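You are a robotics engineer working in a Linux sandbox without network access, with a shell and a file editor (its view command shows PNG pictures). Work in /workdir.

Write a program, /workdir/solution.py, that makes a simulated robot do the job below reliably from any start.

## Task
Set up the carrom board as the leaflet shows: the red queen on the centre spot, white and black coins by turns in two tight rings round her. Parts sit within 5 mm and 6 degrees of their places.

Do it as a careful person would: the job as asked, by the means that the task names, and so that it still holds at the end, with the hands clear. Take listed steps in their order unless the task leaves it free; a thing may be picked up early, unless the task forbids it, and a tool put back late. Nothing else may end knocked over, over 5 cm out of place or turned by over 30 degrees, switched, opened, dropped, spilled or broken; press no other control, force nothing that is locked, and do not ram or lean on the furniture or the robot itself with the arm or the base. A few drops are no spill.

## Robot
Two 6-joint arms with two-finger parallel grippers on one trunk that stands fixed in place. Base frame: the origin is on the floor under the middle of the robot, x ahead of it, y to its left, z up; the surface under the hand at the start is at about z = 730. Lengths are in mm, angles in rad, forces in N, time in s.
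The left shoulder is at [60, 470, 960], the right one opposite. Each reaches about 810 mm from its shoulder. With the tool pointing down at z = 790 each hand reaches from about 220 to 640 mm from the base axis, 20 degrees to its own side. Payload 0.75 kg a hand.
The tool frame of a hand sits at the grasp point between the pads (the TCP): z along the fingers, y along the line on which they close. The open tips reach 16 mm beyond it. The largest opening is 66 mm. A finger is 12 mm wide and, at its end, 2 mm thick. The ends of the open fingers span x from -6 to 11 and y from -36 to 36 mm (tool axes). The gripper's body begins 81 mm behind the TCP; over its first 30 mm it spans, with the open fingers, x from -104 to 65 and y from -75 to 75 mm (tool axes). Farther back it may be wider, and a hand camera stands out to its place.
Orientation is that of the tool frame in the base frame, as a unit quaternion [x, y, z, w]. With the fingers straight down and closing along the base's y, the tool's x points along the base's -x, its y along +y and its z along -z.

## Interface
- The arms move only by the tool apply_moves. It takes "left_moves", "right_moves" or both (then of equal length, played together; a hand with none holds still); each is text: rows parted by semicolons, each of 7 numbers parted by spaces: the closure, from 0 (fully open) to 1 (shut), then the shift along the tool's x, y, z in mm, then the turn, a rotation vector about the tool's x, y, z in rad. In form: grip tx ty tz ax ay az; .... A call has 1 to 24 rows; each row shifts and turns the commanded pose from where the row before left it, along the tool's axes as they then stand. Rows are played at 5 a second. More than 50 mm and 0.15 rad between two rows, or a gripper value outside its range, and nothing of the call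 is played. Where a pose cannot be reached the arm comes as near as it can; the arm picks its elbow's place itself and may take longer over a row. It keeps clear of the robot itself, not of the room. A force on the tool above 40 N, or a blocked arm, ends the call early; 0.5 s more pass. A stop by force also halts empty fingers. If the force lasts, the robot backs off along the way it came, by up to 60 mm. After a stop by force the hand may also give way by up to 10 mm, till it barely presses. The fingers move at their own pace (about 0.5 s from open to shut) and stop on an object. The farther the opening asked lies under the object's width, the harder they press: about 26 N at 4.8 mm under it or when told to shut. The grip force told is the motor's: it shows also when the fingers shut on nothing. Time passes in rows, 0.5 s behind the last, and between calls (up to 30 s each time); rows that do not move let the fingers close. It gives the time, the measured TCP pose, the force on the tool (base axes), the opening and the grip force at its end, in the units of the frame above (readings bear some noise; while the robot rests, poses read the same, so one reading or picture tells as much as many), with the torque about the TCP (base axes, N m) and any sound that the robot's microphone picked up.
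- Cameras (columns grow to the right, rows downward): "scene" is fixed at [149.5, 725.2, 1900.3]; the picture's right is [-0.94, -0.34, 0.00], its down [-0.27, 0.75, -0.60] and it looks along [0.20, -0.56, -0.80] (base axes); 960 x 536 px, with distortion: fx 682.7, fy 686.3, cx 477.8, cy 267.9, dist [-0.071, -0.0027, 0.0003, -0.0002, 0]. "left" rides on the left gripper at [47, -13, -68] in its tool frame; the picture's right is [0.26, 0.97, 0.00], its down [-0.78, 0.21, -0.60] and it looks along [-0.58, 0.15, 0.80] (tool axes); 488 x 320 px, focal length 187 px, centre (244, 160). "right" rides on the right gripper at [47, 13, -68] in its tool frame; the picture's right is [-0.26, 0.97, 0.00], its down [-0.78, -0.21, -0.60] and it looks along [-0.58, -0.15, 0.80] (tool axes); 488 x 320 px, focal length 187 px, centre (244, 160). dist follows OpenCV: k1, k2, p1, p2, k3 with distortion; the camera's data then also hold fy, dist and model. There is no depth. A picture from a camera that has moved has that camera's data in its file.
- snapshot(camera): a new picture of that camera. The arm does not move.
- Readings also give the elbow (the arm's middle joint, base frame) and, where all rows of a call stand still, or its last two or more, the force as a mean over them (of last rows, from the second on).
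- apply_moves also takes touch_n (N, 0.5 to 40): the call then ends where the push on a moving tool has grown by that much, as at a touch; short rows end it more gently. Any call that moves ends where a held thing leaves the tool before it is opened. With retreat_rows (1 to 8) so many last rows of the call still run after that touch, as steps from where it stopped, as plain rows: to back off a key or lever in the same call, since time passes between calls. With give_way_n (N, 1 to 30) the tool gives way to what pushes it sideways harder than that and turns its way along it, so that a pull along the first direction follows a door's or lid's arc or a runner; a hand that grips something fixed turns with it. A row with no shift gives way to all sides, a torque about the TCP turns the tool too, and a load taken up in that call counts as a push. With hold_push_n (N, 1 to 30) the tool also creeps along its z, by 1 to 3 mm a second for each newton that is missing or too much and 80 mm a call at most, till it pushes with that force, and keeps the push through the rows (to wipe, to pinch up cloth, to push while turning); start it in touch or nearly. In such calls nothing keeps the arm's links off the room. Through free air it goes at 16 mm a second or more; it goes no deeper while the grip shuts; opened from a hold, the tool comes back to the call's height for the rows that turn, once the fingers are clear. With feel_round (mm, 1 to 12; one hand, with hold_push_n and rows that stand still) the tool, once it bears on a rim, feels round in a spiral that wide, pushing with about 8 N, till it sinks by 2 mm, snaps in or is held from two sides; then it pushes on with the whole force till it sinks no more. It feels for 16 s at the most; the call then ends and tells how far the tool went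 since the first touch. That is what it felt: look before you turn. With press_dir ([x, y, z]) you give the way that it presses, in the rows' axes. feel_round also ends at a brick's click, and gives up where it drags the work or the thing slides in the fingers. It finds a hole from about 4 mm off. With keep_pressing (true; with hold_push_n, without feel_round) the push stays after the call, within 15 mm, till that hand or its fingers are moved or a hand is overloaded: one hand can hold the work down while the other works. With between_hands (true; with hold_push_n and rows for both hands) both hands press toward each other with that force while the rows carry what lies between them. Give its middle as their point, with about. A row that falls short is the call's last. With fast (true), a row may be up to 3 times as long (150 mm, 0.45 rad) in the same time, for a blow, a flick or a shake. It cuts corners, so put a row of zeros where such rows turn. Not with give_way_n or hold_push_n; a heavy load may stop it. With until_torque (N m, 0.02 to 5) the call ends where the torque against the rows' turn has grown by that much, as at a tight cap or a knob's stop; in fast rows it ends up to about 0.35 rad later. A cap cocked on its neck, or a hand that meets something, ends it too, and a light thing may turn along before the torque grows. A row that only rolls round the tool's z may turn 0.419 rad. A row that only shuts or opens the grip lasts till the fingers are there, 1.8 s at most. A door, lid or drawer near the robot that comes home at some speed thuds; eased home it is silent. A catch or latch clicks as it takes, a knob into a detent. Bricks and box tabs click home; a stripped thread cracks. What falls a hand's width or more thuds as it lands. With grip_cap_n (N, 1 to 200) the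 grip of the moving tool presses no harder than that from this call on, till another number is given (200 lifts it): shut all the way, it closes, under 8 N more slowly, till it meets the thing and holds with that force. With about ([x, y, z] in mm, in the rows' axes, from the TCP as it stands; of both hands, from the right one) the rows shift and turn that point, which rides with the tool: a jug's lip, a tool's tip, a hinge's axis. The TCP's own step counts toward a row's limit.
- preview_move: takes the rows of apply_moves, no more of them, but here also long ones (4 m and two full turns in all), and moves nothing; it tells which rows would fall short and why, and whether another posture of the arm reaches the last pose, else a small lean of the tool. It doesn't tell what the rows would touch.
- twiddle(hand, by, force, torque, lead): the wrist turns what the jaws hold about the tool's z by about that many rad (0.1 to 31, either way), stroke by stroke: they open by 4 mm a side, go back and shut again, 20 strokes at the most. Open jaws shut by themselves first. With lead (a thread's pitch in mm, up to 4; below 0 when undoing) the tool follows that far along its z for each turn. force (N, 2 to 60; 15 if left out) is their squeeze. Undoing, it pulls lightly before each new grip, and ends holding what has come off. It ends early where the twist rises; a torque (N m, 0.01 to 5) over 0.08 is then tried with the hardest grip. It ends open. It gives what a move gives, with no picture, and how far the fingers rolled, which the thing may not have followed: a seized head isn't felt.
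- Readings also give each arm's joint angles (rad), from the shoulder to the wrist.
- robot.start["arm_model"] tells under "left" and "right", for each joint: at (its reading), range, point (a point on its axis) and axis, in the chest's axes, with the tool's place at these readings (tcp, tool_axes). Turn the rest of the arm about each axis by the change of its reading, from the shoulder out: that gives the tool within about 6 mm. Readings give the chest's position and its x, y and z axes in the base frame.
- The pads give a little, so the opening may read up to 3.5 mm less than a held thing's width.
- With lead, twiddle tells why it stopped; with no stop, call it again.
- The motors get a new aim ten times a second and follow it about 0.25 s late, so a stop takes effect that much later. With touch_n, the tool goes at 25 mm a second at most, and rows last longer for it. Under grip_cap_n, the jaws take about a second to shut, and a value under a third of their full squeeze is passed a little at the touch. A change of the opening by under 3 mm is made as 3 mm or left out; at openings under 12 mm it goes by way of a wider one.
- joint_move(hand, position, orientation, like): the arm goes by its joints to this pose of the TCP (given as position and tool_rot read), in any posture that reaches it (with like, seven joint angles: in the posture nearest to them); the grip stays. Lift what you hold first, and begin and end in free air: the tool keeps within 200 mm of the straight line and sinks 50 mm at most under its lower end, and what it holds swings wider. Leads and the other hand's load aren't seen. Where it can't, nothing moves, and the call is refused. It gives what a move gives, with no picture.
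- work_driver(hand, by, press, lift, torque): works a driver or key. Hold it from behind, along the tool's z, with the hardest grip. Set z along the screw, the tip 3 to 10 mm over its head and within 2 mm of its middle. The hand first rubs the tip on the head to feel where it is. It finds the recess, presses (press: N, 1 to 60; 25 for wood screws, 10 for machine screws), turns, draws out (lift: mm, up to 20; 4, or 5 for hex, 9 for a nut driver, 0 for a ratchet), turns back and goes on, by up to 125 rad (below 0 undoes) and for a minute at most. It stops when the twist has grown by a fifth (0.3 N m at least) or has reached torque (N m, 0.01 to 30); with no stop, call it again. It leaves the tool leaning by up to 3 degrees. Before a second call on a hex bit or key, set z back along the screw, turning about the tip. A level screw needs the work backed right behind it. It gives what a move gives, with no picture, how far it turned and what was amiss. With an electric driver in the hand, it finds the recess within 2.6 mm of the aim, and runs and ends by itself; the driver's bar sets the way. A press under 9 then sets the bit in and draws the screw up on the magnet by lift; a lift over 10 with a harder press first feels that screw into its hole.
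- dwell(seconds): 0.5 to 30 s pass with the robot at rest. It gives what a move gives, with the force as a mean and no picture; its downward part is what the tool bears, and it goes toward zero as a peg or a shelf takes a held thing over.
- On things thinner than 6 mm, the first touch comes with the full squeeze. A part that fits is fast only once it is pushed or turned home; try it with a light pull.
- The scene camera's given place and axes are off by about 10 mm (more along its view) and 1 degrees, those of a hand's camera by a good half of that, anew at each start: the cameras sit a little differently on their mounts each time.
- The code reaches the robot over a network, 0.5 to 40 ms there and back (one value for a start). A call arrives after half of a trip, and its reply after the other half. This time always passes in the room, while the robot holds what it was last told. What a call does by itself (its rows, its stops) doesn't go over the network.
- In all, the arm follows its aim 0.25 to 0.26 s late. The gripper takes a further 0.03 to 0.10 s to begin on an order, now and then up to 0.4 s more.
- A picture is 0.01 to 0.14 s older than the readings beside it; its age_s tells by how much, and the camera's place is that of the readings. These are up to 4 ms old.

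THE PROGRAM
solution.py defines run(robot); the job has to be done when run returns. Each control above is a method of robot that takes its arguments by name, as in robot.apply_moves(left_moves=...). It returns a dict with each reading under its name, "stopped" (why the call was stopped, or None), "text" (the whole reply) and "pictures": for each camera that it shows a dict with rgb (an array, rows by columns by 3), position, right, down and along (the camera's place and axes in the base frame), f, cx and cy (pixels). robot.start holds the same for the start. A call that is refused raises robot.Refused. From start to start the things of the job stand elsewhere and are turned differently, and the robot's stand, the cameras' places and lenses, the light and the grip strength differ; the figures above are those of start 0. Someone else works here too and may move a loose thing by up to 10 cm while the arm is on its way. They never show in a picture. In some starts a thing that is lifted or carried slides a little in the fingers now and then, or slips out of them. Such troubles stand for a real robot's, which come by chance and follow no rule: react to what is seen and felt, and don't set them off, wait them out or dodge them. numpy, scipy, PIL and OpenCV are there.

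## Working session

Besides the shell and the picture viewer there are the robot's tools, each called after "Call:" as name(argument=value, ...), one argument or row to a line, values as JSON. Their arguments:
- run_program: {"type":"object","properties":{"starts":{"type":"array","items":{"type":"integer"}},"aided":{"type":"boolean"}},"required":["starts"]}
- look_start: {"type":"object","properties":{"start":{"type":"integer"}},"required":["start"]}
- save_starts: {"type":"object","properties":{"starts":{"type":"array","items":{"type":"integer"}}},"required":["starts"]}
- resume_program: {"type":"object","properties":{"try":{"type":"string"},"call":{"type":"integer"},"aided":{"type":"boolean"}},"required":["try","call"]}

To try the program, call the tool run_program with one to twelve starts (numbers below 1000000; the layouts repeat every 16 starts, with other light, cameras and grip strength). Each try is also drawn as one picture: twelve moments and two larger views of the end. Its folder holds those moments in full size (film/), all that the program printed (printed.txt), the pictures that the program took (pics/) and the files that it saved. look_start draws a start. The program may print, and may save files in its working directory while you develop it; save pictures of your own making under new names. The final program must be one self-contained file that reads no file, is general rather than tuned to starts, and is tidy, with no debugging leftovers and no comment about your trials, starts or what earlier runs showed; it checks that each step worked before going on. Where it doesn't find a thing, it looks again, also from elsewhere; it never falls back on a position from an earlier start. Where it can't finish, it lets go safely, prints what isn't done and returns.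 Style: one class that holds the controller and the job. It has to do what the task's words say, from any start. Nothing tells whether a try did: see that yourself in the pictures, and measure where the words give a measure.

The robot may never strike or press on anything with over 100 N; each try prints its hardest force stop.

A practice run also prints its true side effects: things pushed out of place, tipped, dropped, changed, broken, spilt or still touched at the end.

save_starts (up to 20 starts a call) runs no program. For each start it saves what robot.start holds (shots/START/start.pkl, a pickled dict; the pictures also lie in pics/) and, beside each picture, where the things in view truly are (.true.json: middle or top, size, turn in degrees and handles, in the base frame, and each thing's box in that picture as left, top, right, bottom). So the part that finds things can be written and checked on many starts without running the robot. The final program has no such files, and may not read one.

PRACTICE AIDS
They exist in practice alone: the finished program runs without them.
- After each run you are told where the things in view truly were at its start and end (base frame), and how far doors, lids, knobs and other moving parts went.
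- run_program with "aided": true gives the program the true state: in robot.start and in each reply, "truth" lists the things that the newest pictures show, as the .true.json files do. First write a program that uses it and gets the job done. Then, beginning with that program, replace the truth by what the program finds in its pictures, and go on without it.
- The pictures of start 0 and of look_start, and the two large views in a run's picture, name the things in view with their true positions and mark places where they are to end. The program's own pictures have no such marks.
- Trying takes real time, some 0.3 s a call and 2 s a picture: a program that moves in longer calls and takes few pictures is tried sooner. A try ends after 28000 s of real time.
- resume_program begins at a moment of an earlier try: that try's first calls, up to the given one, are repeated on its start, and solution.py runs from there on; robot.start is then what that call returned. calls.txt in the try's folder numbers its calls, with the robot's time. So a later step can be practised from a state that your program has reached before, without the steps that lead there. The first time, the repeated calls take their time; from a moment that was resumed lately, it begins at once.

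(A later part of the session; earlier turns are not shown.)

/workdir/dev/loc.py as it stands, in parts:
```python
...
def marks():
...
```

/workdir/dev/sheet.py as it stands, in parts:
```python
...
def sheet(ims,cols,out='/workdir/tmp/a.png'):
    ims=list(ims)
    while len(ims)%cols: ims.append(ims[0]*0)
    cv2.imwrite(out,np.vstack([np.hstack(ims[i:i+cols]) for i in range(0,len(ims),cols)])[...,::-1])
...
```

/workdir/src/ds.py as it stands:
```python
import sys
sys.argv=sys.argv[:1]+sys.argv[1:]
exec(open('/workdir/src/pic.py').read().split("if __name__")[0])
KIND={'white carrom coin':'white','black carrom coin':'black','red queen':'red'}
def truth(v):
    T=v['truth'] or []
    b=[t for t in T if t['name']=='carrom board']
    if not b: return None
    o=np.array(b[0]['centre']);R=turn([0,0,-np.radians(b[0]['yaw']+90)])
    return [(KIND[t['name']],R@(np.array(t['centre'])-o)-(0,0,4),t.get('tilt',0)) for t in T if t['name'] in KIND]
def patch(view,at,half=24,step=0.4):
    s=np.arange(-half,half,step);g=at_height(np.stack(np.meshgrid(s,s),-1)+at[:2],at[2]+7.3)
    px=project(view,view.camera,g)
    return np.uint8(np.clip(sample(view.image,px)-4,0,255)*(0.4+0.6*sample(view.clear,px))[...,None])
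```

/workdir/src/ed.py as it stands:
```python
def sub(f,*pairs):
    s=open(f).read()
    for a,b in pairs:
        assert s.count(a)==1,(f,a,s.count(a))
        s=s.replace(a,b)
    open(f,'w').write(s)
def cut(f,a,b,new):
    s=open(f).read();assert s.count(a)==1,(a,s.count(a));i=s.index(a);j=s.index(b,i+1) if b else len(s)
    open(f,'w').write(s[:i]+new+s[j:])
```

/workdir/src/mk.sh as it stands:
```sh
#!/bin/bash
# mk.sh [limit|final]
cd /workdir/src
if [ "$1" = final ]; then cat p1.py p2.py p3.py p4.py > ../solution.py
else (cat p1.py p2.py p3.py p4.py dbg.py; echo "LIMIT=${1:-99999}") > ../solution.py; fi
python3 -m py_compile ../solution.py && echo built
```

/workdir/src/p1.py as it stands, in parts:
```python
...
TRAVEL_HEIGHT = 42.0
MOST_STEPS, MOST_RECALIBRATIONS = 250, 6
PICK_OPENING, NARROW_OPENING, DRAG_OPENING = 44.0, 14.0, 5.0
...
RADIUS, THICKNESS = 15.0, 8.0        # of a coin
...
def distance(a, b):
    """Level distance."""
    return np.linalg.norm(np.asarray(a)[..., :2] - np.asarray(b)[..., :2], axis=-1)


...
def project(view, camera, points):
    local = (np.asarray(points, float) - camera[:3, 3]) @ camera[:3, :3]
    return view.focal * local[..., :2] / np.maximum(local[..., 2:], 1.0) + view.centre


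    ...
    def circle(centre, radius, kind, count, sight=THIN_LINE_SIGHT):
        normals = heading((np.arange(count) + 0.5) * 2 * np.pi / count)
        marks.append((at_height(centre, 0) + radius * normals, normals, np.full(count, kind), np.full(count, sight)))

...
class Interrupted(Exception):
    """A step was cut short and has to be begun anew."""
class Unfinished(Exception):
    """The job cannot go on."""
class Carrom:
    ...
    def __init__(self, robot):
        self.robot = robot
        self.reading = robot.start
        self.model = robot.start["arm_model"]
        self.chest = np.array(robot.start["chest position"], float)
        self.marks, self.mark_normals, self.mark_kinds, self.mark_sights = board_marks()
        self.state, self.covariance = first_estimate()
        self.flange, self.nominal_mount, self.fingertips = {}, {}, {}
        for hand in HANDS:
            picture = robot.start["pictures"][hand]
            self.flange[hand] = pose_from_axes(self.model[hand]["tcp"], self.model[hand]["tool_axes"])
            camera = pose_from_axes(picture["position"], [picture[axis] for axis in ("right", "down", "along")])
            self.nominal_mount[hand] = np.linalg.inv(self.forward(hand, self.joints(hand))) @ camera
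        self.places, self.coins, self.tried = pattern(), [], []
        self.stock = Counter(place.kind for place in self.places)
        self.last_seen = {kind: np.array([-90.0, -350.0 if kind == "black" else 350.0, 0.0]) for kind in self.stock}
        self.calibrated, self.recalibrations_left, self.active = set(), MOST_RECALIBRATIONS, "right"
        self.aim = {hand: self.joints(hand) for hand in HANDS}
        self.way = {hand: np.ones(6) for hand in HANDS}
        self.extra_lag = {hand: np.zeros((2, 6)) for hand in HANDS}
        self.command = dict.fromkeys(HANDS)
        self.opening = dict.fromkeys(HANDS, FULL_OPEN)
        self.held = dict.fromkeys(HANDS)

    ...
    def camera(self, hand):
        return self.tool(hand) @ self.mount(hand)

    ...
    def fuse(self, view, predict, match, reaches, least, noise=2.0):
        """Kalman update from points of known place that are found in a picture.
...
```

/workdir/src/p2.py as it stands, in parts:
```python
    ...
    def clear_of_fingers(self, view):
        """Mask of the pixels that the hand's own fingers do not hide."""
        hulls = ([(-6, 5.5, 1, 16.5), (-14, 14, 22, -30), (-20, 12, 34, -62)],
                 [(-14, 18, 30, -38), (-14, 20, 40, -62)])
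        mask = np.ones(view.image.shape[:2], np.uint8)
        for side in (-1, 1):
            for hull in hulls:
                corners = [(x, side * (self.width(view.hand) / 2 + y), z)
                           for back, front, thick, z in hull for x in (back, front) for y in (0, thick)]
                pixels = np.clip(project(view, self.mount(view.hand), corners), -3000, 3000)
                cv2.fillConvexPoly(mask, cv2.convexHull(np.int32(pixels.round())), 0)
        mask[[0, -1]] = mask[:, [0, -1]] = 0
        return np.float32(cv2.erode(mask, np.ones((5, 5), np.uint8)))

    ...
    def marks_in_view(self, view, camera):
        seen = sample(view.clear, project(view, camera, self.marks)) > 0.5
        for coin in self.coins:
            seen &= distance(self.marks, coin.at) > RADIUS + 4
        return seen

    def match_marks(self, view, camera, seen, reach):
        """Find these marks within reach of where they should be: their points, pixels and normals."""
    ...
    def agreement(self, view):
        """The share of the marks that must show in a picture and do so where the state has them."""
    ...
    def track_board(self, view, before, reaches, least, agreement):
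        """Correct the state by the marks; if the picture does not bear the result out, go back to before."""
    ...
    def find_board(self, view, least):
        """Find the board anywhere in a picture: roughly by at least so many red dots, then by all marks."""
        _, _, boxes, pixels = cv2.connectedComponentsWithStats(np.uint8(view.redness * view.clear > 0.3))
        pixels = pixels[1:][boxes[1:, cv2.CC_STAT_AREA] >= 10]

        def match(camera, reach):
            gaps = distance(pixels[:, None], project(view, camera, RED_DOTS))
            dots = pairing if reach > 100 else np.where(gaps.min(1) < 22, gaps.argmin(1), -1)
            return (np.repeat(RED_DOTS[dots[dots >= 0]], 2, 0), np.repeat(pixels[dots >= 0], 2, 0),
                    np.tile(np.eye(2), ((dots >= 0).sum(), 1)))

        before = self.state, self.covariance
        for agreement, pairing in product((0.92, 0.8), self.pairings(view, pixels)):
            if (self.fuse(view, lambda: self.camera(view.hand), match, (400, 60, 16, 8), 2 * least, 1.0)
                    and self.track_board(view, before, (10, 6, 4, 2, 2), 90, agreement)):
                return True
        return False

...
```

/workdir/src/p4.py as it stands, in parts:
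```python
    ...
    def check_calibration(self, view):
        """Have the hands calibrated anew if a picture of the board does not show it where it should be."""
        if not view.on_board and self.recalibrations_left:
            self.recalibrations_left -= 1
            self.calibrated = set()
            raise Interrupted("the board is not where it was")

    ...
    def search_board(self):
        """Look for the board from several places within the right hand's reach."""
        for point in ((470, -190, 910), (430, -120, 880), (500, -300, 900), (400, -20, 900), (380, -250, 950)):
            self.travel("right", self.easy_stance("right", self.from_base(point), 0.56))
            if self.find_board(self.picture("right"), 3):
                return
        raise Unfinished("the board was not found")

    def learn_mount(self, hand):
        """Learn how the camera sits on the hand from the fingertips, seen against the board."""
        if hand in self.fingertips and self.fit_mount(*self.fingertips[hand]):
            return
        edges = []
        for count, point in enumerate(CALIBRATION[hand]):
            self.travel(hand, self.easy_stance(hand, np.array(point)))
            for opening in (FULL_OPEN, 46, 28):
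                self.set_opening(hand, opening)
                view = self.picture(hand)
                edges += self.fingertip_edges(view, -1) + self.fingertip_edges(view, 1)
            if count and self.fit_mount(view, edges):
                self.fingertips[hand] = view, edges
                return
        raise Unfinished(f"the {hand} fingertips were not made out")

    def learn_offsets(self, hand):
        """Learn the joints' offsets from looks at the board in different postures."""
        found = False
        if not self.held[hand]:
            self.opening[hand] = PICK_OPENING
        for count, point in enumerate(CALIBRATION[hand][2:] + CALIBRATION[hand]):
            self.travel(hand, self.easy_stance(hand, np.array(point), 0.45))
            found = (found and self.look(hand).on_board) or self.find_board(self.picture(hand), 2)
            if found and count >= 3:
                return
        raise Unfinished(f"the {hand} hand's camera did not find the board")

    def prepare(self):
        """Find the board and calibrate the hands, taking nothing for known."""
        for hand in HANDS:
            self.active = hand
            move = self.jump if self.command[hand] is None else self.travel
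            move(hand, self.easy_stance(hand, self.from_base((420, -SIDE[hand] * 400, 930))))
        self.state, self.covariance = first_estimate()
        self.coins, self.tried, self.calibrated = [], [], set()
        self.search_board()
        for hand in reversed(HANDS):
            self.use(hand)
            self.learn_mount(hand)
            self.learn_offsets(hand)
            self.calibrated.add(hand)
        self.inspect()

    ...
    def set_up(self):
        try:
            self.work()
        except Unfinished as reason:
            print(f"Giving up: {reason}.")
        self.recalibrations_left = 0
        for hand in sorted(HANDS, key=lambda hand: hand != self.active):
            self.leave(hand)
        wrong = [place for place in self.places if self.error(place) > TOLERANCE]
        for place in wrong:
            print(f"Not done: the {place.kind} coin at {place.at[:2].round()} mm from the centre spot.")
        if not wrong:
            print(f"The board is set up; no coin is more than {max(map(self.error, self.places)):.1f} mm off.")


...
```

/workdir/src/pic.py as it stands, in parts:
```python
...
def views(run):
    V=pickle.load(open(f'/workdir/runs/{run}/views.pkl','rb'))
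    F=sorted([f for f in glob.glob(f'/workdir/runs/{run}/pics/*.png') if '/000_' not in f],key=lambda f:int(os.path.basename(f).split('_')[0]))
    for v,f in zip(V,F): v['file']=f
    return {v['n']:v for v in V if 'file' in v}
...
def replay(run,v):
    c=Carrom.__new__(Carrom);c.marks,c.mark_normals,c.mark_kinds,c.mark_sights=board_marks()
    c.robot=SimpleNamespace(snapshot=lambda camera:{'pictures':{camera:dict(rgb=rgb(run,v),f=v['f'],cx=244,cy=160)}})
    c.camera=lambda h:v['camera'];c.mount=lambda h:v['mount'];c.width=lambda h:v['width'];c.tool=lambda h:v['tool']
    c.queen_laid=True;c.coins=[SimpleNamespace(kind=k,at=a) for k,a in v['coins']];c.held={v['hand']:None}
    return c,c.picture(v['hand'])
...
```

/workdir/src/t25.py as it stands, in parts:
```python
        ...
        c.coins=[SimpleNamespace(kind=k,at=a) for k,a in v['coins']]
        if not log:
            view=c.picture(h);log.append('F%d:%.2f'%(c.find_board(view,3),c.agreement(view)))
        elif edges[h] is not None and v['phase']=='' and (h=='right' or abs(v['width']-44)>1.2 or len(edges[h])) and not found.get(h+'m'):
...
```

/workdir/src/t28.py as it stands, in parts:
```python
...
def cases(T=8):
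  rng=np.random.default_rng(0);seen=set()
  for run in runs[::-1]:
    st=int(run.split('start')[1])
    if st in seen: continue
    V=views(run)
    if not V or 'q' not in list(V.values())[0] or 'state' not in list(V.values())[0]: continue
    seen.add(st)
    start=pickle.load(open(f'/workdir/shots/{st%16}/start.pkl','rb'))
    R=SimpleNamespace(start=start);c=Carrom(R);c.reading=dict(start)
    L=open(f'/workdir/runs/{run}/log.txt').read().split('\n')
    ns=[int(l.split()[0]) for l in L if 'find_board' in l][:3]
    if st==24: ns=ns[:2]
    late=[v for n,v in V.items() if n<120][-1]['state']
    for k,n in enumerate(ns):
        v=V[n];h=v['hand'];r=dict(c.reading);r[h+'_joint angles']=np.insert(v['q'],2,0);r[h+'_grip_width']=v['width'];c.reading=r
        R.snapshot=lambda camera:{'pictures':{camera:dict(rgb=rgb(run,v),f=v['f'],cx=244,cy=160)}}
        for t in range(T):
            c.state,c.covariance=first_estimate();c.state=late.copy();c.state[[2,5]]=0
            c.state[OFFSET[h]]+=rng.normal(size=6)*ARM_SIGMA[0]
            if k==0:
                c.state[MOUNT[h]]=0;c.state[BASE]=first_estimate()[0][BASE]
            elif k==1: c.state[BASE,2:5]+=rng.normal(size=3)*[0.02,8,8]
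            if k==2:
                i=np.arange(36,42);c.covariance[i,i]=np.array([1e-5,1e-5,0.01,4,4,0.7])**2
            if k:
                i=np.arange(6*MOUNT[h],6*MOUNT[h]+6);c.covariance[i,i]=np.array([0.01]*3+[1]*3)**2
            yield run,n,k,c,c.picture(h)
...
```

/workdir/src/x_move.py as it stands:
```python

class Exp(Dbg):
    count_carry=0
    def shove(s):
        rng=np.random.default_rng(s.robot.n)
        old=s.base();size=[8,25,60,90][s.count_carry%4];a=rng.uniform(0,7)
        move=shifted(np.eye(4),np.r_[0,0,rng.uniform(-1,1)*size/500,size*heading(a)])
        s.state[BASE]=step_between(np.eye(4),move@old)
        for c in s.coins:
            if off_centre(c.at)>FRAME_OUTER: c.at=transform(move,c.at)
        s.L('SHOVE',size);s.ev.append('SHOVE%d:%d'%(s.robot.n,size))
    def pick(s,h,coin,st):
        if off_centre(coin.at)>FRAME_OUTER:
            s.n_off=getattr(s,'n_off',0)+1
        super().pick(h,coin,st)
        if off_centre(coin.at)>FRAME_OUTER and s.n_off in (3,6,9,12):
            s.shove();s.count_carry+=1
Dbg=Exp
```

View /workdir/tmp/a.png

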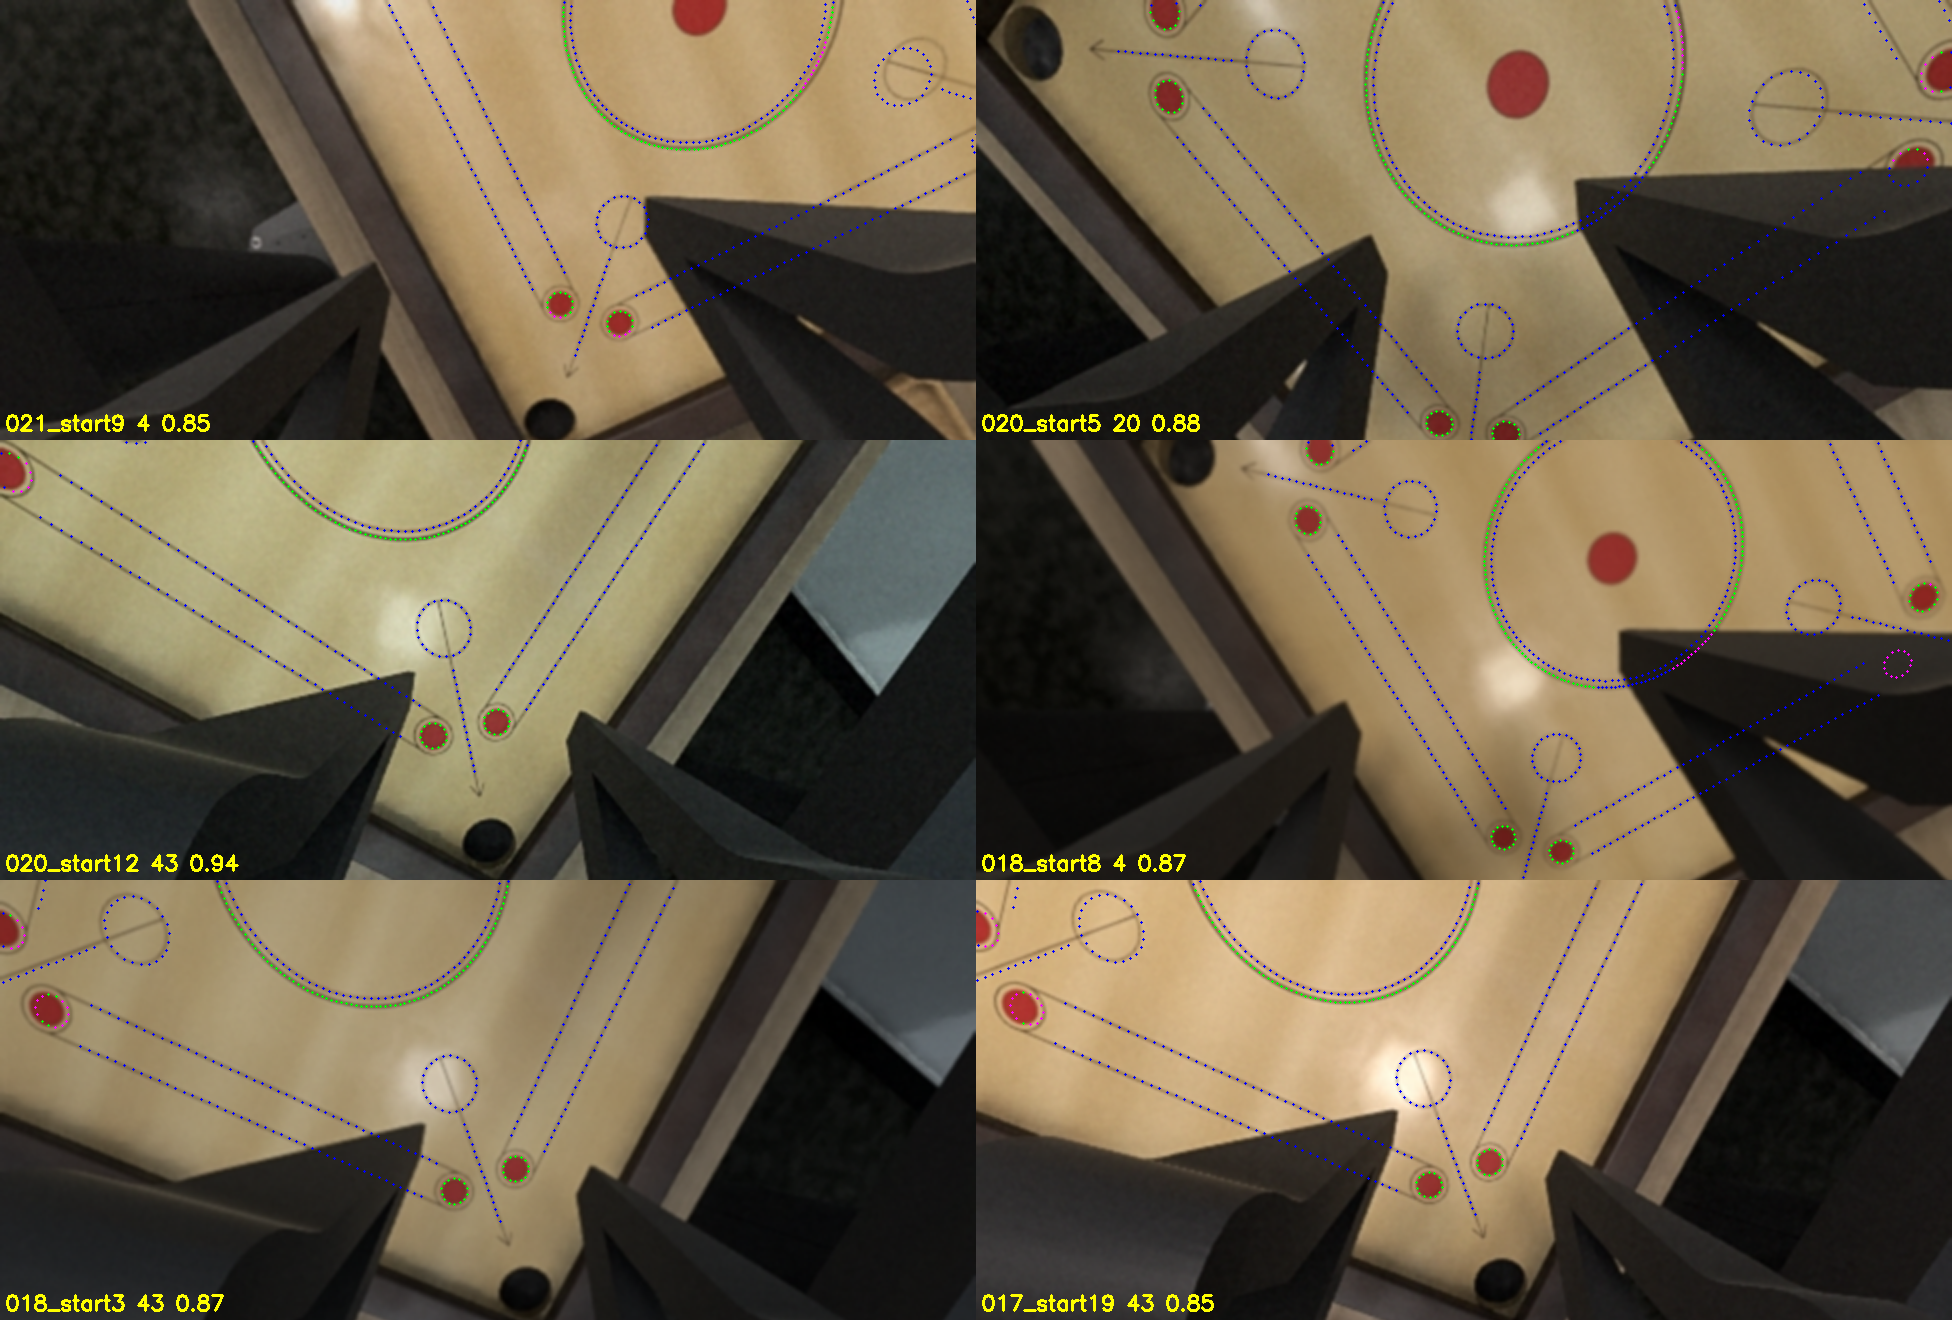

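```bash
cd /workdir/src; cp p2.py /tmp/p2_a.py
python3 - <<'E'
from ed import *
sub('p2.py',('''        _, _, boxes, pixels = cv2.connectedComponentsWithStats(np.uint8(view.redness * view.clear > 0.3))
        pixels = pixels[1:][boxes[1:, cv2.CC_STAT_AREA] >= 10]
''','''        _, labels, boxes, pixels = cv2.connectedComponentsWithStats(np.uint8(view.redness > 0.3))
        boxes[labels[view.clear == 0]] = 0    # the background and what is partly hidden
        pixels = pixels[boxes[:, cv2.CC_STAT_AREA] >= 10]
'''))
E
python3 t27.py 14; cp p2.py /tmp/p2_b.py
python3 - <<'E'
from ed import *
sub('p2.py',('''            if (self.fuse(view, lambda: self.camera(view.hand), match, (400, 60, 16, 8), 2 * least, 1.0)
                    and self.track_board(view, before, (10, 6, 4, 2, 2), 90, agreement)):
                return True
''','''            if self.fuse(view, lambda: self.camera(view.hand), match, (400, 60, 16, 8), 2 * least, 1.0):
                self.covariance = before[1]
                if self.track_board(view, before, (10, 6, 4, 2, 2), 90, agreement):
                    return True
'''))
E
python3 t27.py 14
```

```text
0 n 160 accepted 152 bad(>2) 0 agreement of bad [] min good [0.87 0.87 0.87 0.87 0.87]
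1 n 160 accepted 160 bad(>2) 0 agreement of bad [] min good [0.93 0.94 0.94 0.94 0.94]
2 n 160 accepted 144 bad(>2) 26 agreement of bad [0.97 0.97 0.97 0.97 0.97 0.97 0.98 0.98 0.98 0.99 1.   1.   1.   1.   1.   1.   1.   1.   1.   1.   1.   1.   1.   1.   1.   1.  ] min good [0.99 0.99 0.99 1.   1.  ]
0 n 160 accepted 152 bad(>2) 1 agreement of bad [0.91] min good [0.87 0.87 0.87 0.87 0.87]
1 n 160 accepted 160 bad(>2) 0 agreement of bad [] min good [0.94 0.94 0.94 0.94 0.94]
2 n 160 accepted 144 bad(>2) 25 agreement of bad [0.97 0.97 0.97 0.97 0.97 0.98 0.98 0.98 0.98 0.99 1.   1.   1.   1.   1.   1.   1.   1.   1.   1.   1.   1.   1.   1.   1.  ] min good [0.99 0.99 0.99 1.   1.  ]
```

```bash
cd /workdir/src; cp p2.py /tmp/p2_c.py; python3 t27.py 14 v | grep -- ' - '
python3 - <<'E'
from ed import *
sub('p2.py',('''        _, labels, boxes, pixels = cv2.connectedComponentsWithStats(np.uint8(view.redness > 0.3))
        boxes[labels[view.clear == 0]] = 0    # the background and what is partly hidden
        pixels = pixels[boxes[:, cv2.CC_STAT_AREA] >= 10]
''','''        _, _, boxes, pixels = cv2.connectedComponentsWithStats(np.uint8(view.redness * view.clear > 0.3))
        pixels = pixels[1:][boxes[1:, cv2.CC_STAT_AREA] >= 10]
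'''))
E
python3 t27.py 14
```

```text
021_start9 4 - - - - - - - -
021_start24 25 - - - - - - - -
020_start10 43 - - - - - - - -
0 n 160 accepted 160 bad(>2) 0 agreement of bad [] min good [0.87 0.87 0.87 0.87 0.87]
1 n 160 accepted 160 bad(>2) 0 agreement of bad [] min good [0.94 0.94 0.94 0.94 0.94]
2 n 160 accepted 160 bad(>2) 35 agreement of bad [0.97 0.97 0.97 0.97 0.97 0.98 0.98 0.98 0.98 0.99 1.   1.   1.   1.   1.   1.   1.   1.   1.   1.   1.   1.   1.   1.   1.   1.   1.   1.   1.   1.   1.   1.   1.   1.   1.  ] min good [0.99 0.99 0.99 1.   1.  ]
```

```bash
cd /workdir/src; python3 - <<'E'
from ed import *
sub('p1.py',('MOST_STEPS, MOST_RECALIBRATIONS = 250, 6','MOST_STEPS, MOST_CALIBRATIONS = 250, 8'),
 ('self.calibrated, self.recalibrations_left, self.active = set(), MOST_RECALIBRATIONS, "right"','self.calibrated, self.calibrations_left, self.active = set(), MOST_CALIBRATIONS, "right"'))
sub('p4.py',('''        if not view.on_board and self.recalibrations_left:
            self.recalibrations_left -= 1
''','''        if not view.on_board and self.calibrations_left:
'''),
('raise Unfinished("the board was not found")','raise Interrupted("the board was not found")'),
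('raise Unfinished(f"the {hand} fingertips were not made out")','raise Interrupted(f"the {hand} fingertips were not made out")'),
('''raise Unfinished(f"the {hand} hand's camera did not find the board")''','''raise Interrupted(f"the {hand} hand's camera did not find the board")'''),
('''taking nothing for known."""
''','''taking nothing for known."""
        if not self.calibrations_left:
            raise Unfinished("the hands could not be calibrated")
        self.calibrations_left -= 1
'''),
('        self.recalibrations_left = 0\n','        self.calibrations_left = 0\n'))
sub('p2.py',('''                self.covariance = before[1]
''','''                self.covariance = before[1]    # the dots give only a start, as some are partly hidden
'''))
E
grep -n recalib p?.py; ./mk.sh final; (python3 t25.py 018_start{6,8,0,1,3,4} 020_start{5,7,10} > /tmp/o1 & python3 t25.py 020_start{11,12,13} 021_start{9,22,24,14,15,2} >/tmp/o2; wait); cat /tmp/o1 /tmp/o2
```

```text
built
018_start6 F1:0.91 M1 F1:0.94 L1:1.00 L1:1.00 L1:0.99 M1 F1:1.00 L1:1.00 L1:1.00 L1:0.99 | second [88] lost [] diff [0.78 4.  ]
018_start8 F1:0.87 M1 F1:1.00 L1:1.00 L1:1.00 L1:1.00 M1 F1:1.00 L1:1.00 L1:1.00 L1:1.00 | second [] lost [] diff [0.03 0.09]
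018_start0 F1:1.00 M1 F1:1.00 L1:1.00 L1:1.00 L1:1.00 M1 F1:1.00 L1:1.00 L1:1.00 L1:1.00 | second [] lost [] diff [0.04 0.12]
018_start1 F1:1.00 M1 F1:1.00 L1:1.00 L1:1.00 L1:1.00 M1 F1:1.00 L1:1.00 L1:1.00 L1:1.00 | second [] lost [] diff [0.07 0.16]
018_start3 F1:1.00 M1 F1:1.00 L1:1.00 L1:1.00 L1:1.00 M1 F1:1.00 L1:0.99 L1:1.00 L1:1.00 | second [] lost [] diff [0.06 0.19]
018_start4 F1:1.00 M1 F1:1.00 L1:1.00 L1:1.00 L1:1.00 M1 F1:1.00 L1:1.00 L1:0.99 L1:0.97 | second [116, 235, 280] lost [] diff [0.06 1.56]
020_start5 F1:1.00 M1 F1:1.00 L1:1.00 L1:1.00 L1:1.00 M1 F1:1.00 L1:1.00 L1:1.00 L1:1.00 | second [] lost ['236se'] diff [0.07 0.14]
020_start7 F1:1.00 M1 F1:1.00 L1:1.00 L1:1.00 L1:1.00 M1 F1:1.00 L1:1.00 L1:1.00 L1:1.00 | second [] lost ['228se', '279pi'] diff [0.02 0.15]
020_start10 F1:1.00 M1 F1:1.00 L1:1.00 L1:1.00 L1:1.00 M1 F1:1.00 L1:0.99 L1:1.00 L1:1.00 | second [] lost [] diff [0.09 0.11]
020_start11 F1:0.98 M1 F1:1.00 L1:1.00 L1:1.00 L1:1.00 M1 F1:1.00 L1:1.00 L1:1.00 L1:1.00 | second [] lost ['230se'] diff [0.04 0.09]
020_start12 F1:1.00 M1 F1:1.00 L1:1.00 L1:1.00 L1:1.00 M1 F1:1.00 L1:1.00 L1:1.00 L1:1.00 | second [] lost ['83pi', '340pi'] diff [0.04 0.23]
020_start13 F1:1.00 M1 F1:1.00 L1:1.00 L1:1.00 L1:1.00 M1 F1:1.00 L1:1.00 L1:1.00 L1:1.00 | second [] lost [] diff [0.01 0.09]
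021_start9 F1:1.00 M1 F1:1.00 L1:1.00 L1:1.00 L1:1.00 M1 F1:1.00 L1:1.00 L1:1.00 L1:1.00 | second [58, 70] lost ['52se'] diff [0.21 0.64]
021_start22 F1:1.00 M1 F1:1.00 L1:1.00 L1:1.00 L1:1.00 M1 F1:1.00 L1:1.00 L1:1.00 L1:1.00 | second [] lost [] diff [1.08 1.93]
021_start24 F1:0.99 M1 F1:1.00 L1:0.98 L1:1.00 L1:1.00 L1:1.00 L1:0.95 L1:0.95 M1 F1:1.00 L1:1.00 L1:1.00 L1:1.00 | second [135] lost ['61se'] diff [ 1.58 18.95]
021_start14 F1:0.98 M1 F1:0.99 L1:1.00 L1:1.00 L1:1.00 M1 F1:1.00 L1:1.00 L1:1.00 L1:1.00 | second [] lost [] diff [0.1  0.18]
021_start15 F1:0.90 M1 F1:0.93 L1:0.99 L1:1.00 L1:1.00 M1 F1:1.00 L1:1.00 L1:1.00 L1:1.00 | second [] lost [] diff [0.06 0.38]
021_start2 F1:0.99 M1 F1:1.00 L1:1.00 L1:1.00 L1:1.00 M1 F1:1.00 L1:1.00 L1:1.00 L1:1.00 | second [] lost [] diff [0.09 0.17]
```

```bash
cd /workdir/src; cat > t30.py <<'E'
exec(open('ds.py').read())
import collections
A=collections.defaultdict(list);ims=[]
for run in sys.argv[1:]:
    V=views(run)
    L=open(f'/workdir/runs/{run}/log.txt').read().split('\n')
    shove=min([int(l.split()[0]) for l in L if 'SHOVE' in l]+[4000])
    for n,v in V.items():
        if n>=shove or not v['on'] or not v['phase']: continue
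        c,view=replay(run,v);a=c.agreement(view)
        ph=v['phase']+('+held' if v['held'] else '')
        A[ph].append(a)
        if a<0.82 and (v['phase'] in('lay','aside','inspect','drag')) and len(ims)<16:
            im=np.uint8(np.clip(view.image-4,0,255));cam=view.camera
            due=c.marks_in_view(view,cam)&(np.linalg.norm(c.marks-cam[:3,3],axis=1)<c.mark_sights)
            pts,px,ac=c.match_marks(view,cam,due,2);good=pts[np.abs(((project(view,cam,pts)-px)*ac).sum(1))<0.9]
            for m in c.marks[due]:
                p=project(view,cam,m)
                cv2.circle(im,tuple(int(x) for x in p.round()),1,(0,255,0) if (np.abs(good-m).sum(1)<1e-6).any() else (255,0,255),-1)
            cv2.putText(im,f'{run} {n} {ph} {a:.2f} {due.sum()}',(5,310),0,0.5,(255,255,0),1);ims.append(im)
for k,a in A.items(): print(k,len(a),np.sort(a)[:8])
if ims: sheet(ims,4)
E
time python3 t30.py 018_start{6,8,0,1,3,4} 020_start{5,7,10,11,12,13}
```

```text
aside+held 123 [0.79 0.81 0.87 0.88 0.88 0.89 0.89 0.89]
aside 123 [0.93 0.95 0.95 0.96 0.96 0.98 0.98 0.98]
pick 455 [0.62 0.62 0.68 0.79 0.79 0.8  0.83 0.85]
lay+held 228 [0.76 0.78 0.78 0.79 0.79 0.79 0.81 0.81]
lay 813 [0.49 0.58 0.6  0.61 0.67 0.68 0.73 0.76]
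inspect 268 [0.89 0.89 0.9  0.9  0.9  0.9  0.9  0.91]
drag 98 [0.73 0.74 0.78 0.8  0.82 0.84 0.88 0.88]
search 143 [0.   0.   0.61 0.67 0.77 0.89 0.93 0.93]
recover 14 [0.79 0.85 0.86 0.97 0.98 0.99 1.   1.  ]
pick+held 18 [0.94 0.98 0.99 1.   1.   1.   1.   1.  ]
real	0m25.939s
user	0m24.286s
sys	0m1.610s
```

View /workdir/tmp/a.png

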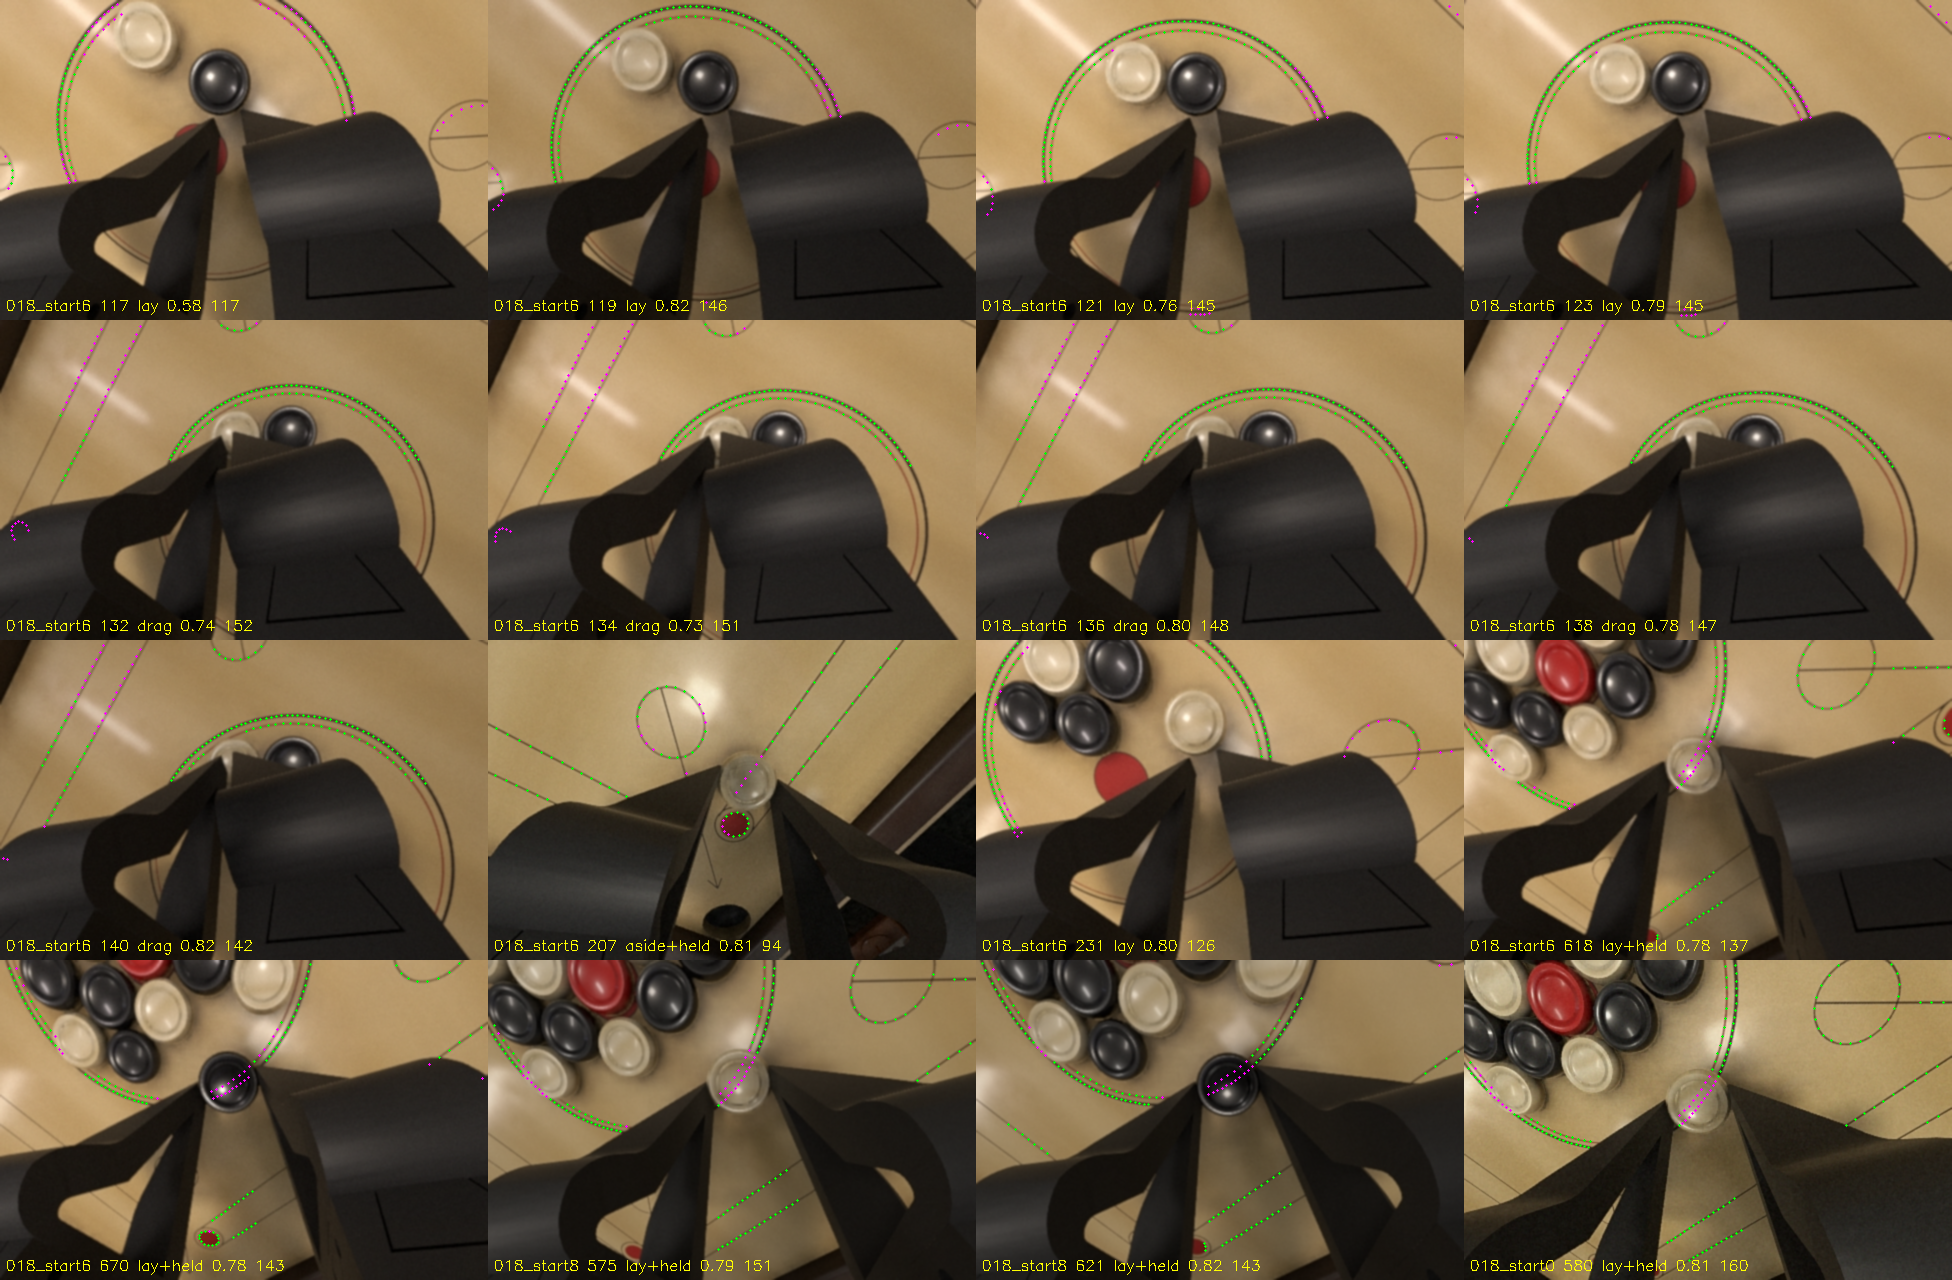

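```bash
cd /workdir/src; python3 - <<'E'
from ed import *
sub('p2.py',('''        """Mask of the pixels that the hand's own fingers do not hide."""
        hulls = ([(-6, 5.5, 1, 16.5), (-14, 14, 22, -30), (-20, 12, 34, -62)],
                 [(-14, 18, 30, -38), (-14, 20, 40, -62)])
''','''        """Mask of the pixels that neither the hand's own fingers hide nor a coin between them."""
        hulls = [[(-6, 5.5, 1, 16.5), (-14, 14, 22, -30), (-20, 12, 34, -62)],
                 [(-14, 18, 30, -38), (-14, 20, 40, -62)]]
        if self.held[view.hand]:
            hulls.append([(-16, 14, -RADIUS, 8), (-16, 14, -RADIUS, 20)])
'''),
('''        for coin in self.coins:
            seen &= distance(self.marks, coin.at) > RADIUS + 4
''','''        at_coin_height = self.marks + (camera[:3, 3] - self.marks) * THICKNESS / camera[2, 3]
        for coin in self.coins:
            seen &= (distance(self.marks, coin.at) > RADIUS + 4) & (distance(at_coin_height, coin.at) > RADIUS + 1)
'''))
sub('pic.py',("c.held={v['hand']:None}","c.held={v['hand']:v['held']}"))
sub('t25.py',("        if not log:\n","        c.held[h]=v['held']\n        if not log:\n"))
E
sed -i 's/a<0.82/a<0.9 and v["held"]/' t30.py; python3 t30.py 018_start{8,0,1,3,4} 020_start{5,7,10,11,12,13}
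```

```text
search 143 [0.   0.   0.61 0.67 0.77 0.89 0.93 0.94]
aside+held 113 [0.84 0.95 0.97 0.97 0.97 0.97 0.97 0.97]
aside 113 [0.93 0.95 0.95 0.96 0.96 0.98 0.98 0.98]
pick 424 [0.62 0.62 0.68 0.79 0.79 0.8  0.83 0.85]
lay+held 209 [0.89 0.9  0.9  0.91 0.91 0.92 0.92 0.93]
lay 736 [0.52 0.63 0.65 0.68 0.68 0.73 0.81 0.82]
inspect 248 [0.89 0.9  0.9  0.91 0.91 0.91 0.91 0.91]
recover 14 [0.79 0.85 0.86 0.97 0.98 0.99 1.   1.  ]
drag 92 [0.88 0.88 0.91 0.92 0.92 0.93 0.93 0.93]
pick+held 18 [0.94 0.98 0.99 1.   1.   1.   1.   1.  ]
```

View /workdir/tmp/a.png

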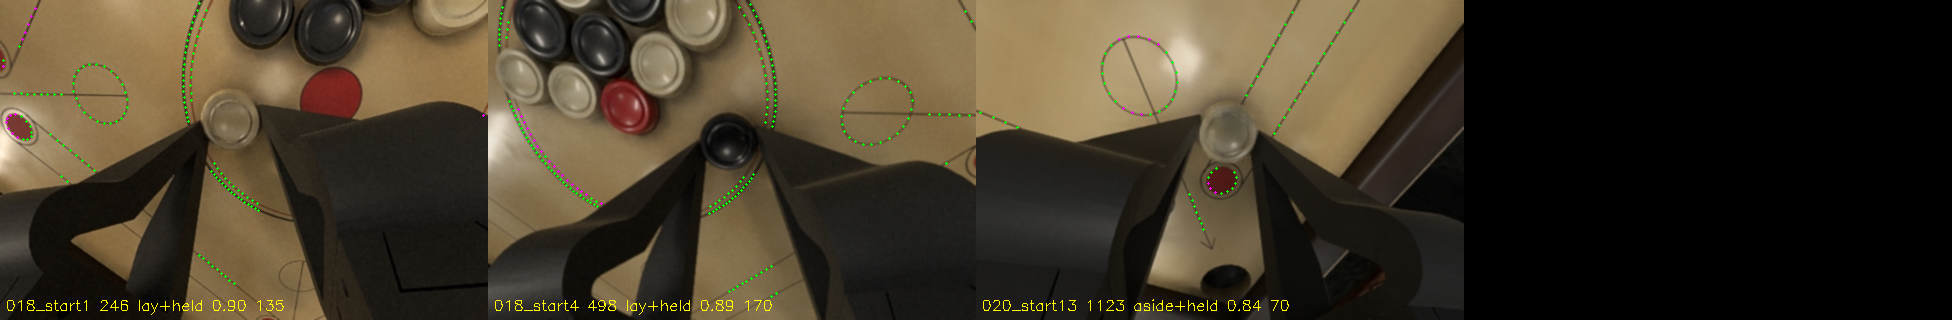

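```bash
cd /workdir/src; ./mk.sh 2000; cat x_move.py >> ../solution.py; python3 -m py_compile ../solution.py
```

```text
built
```

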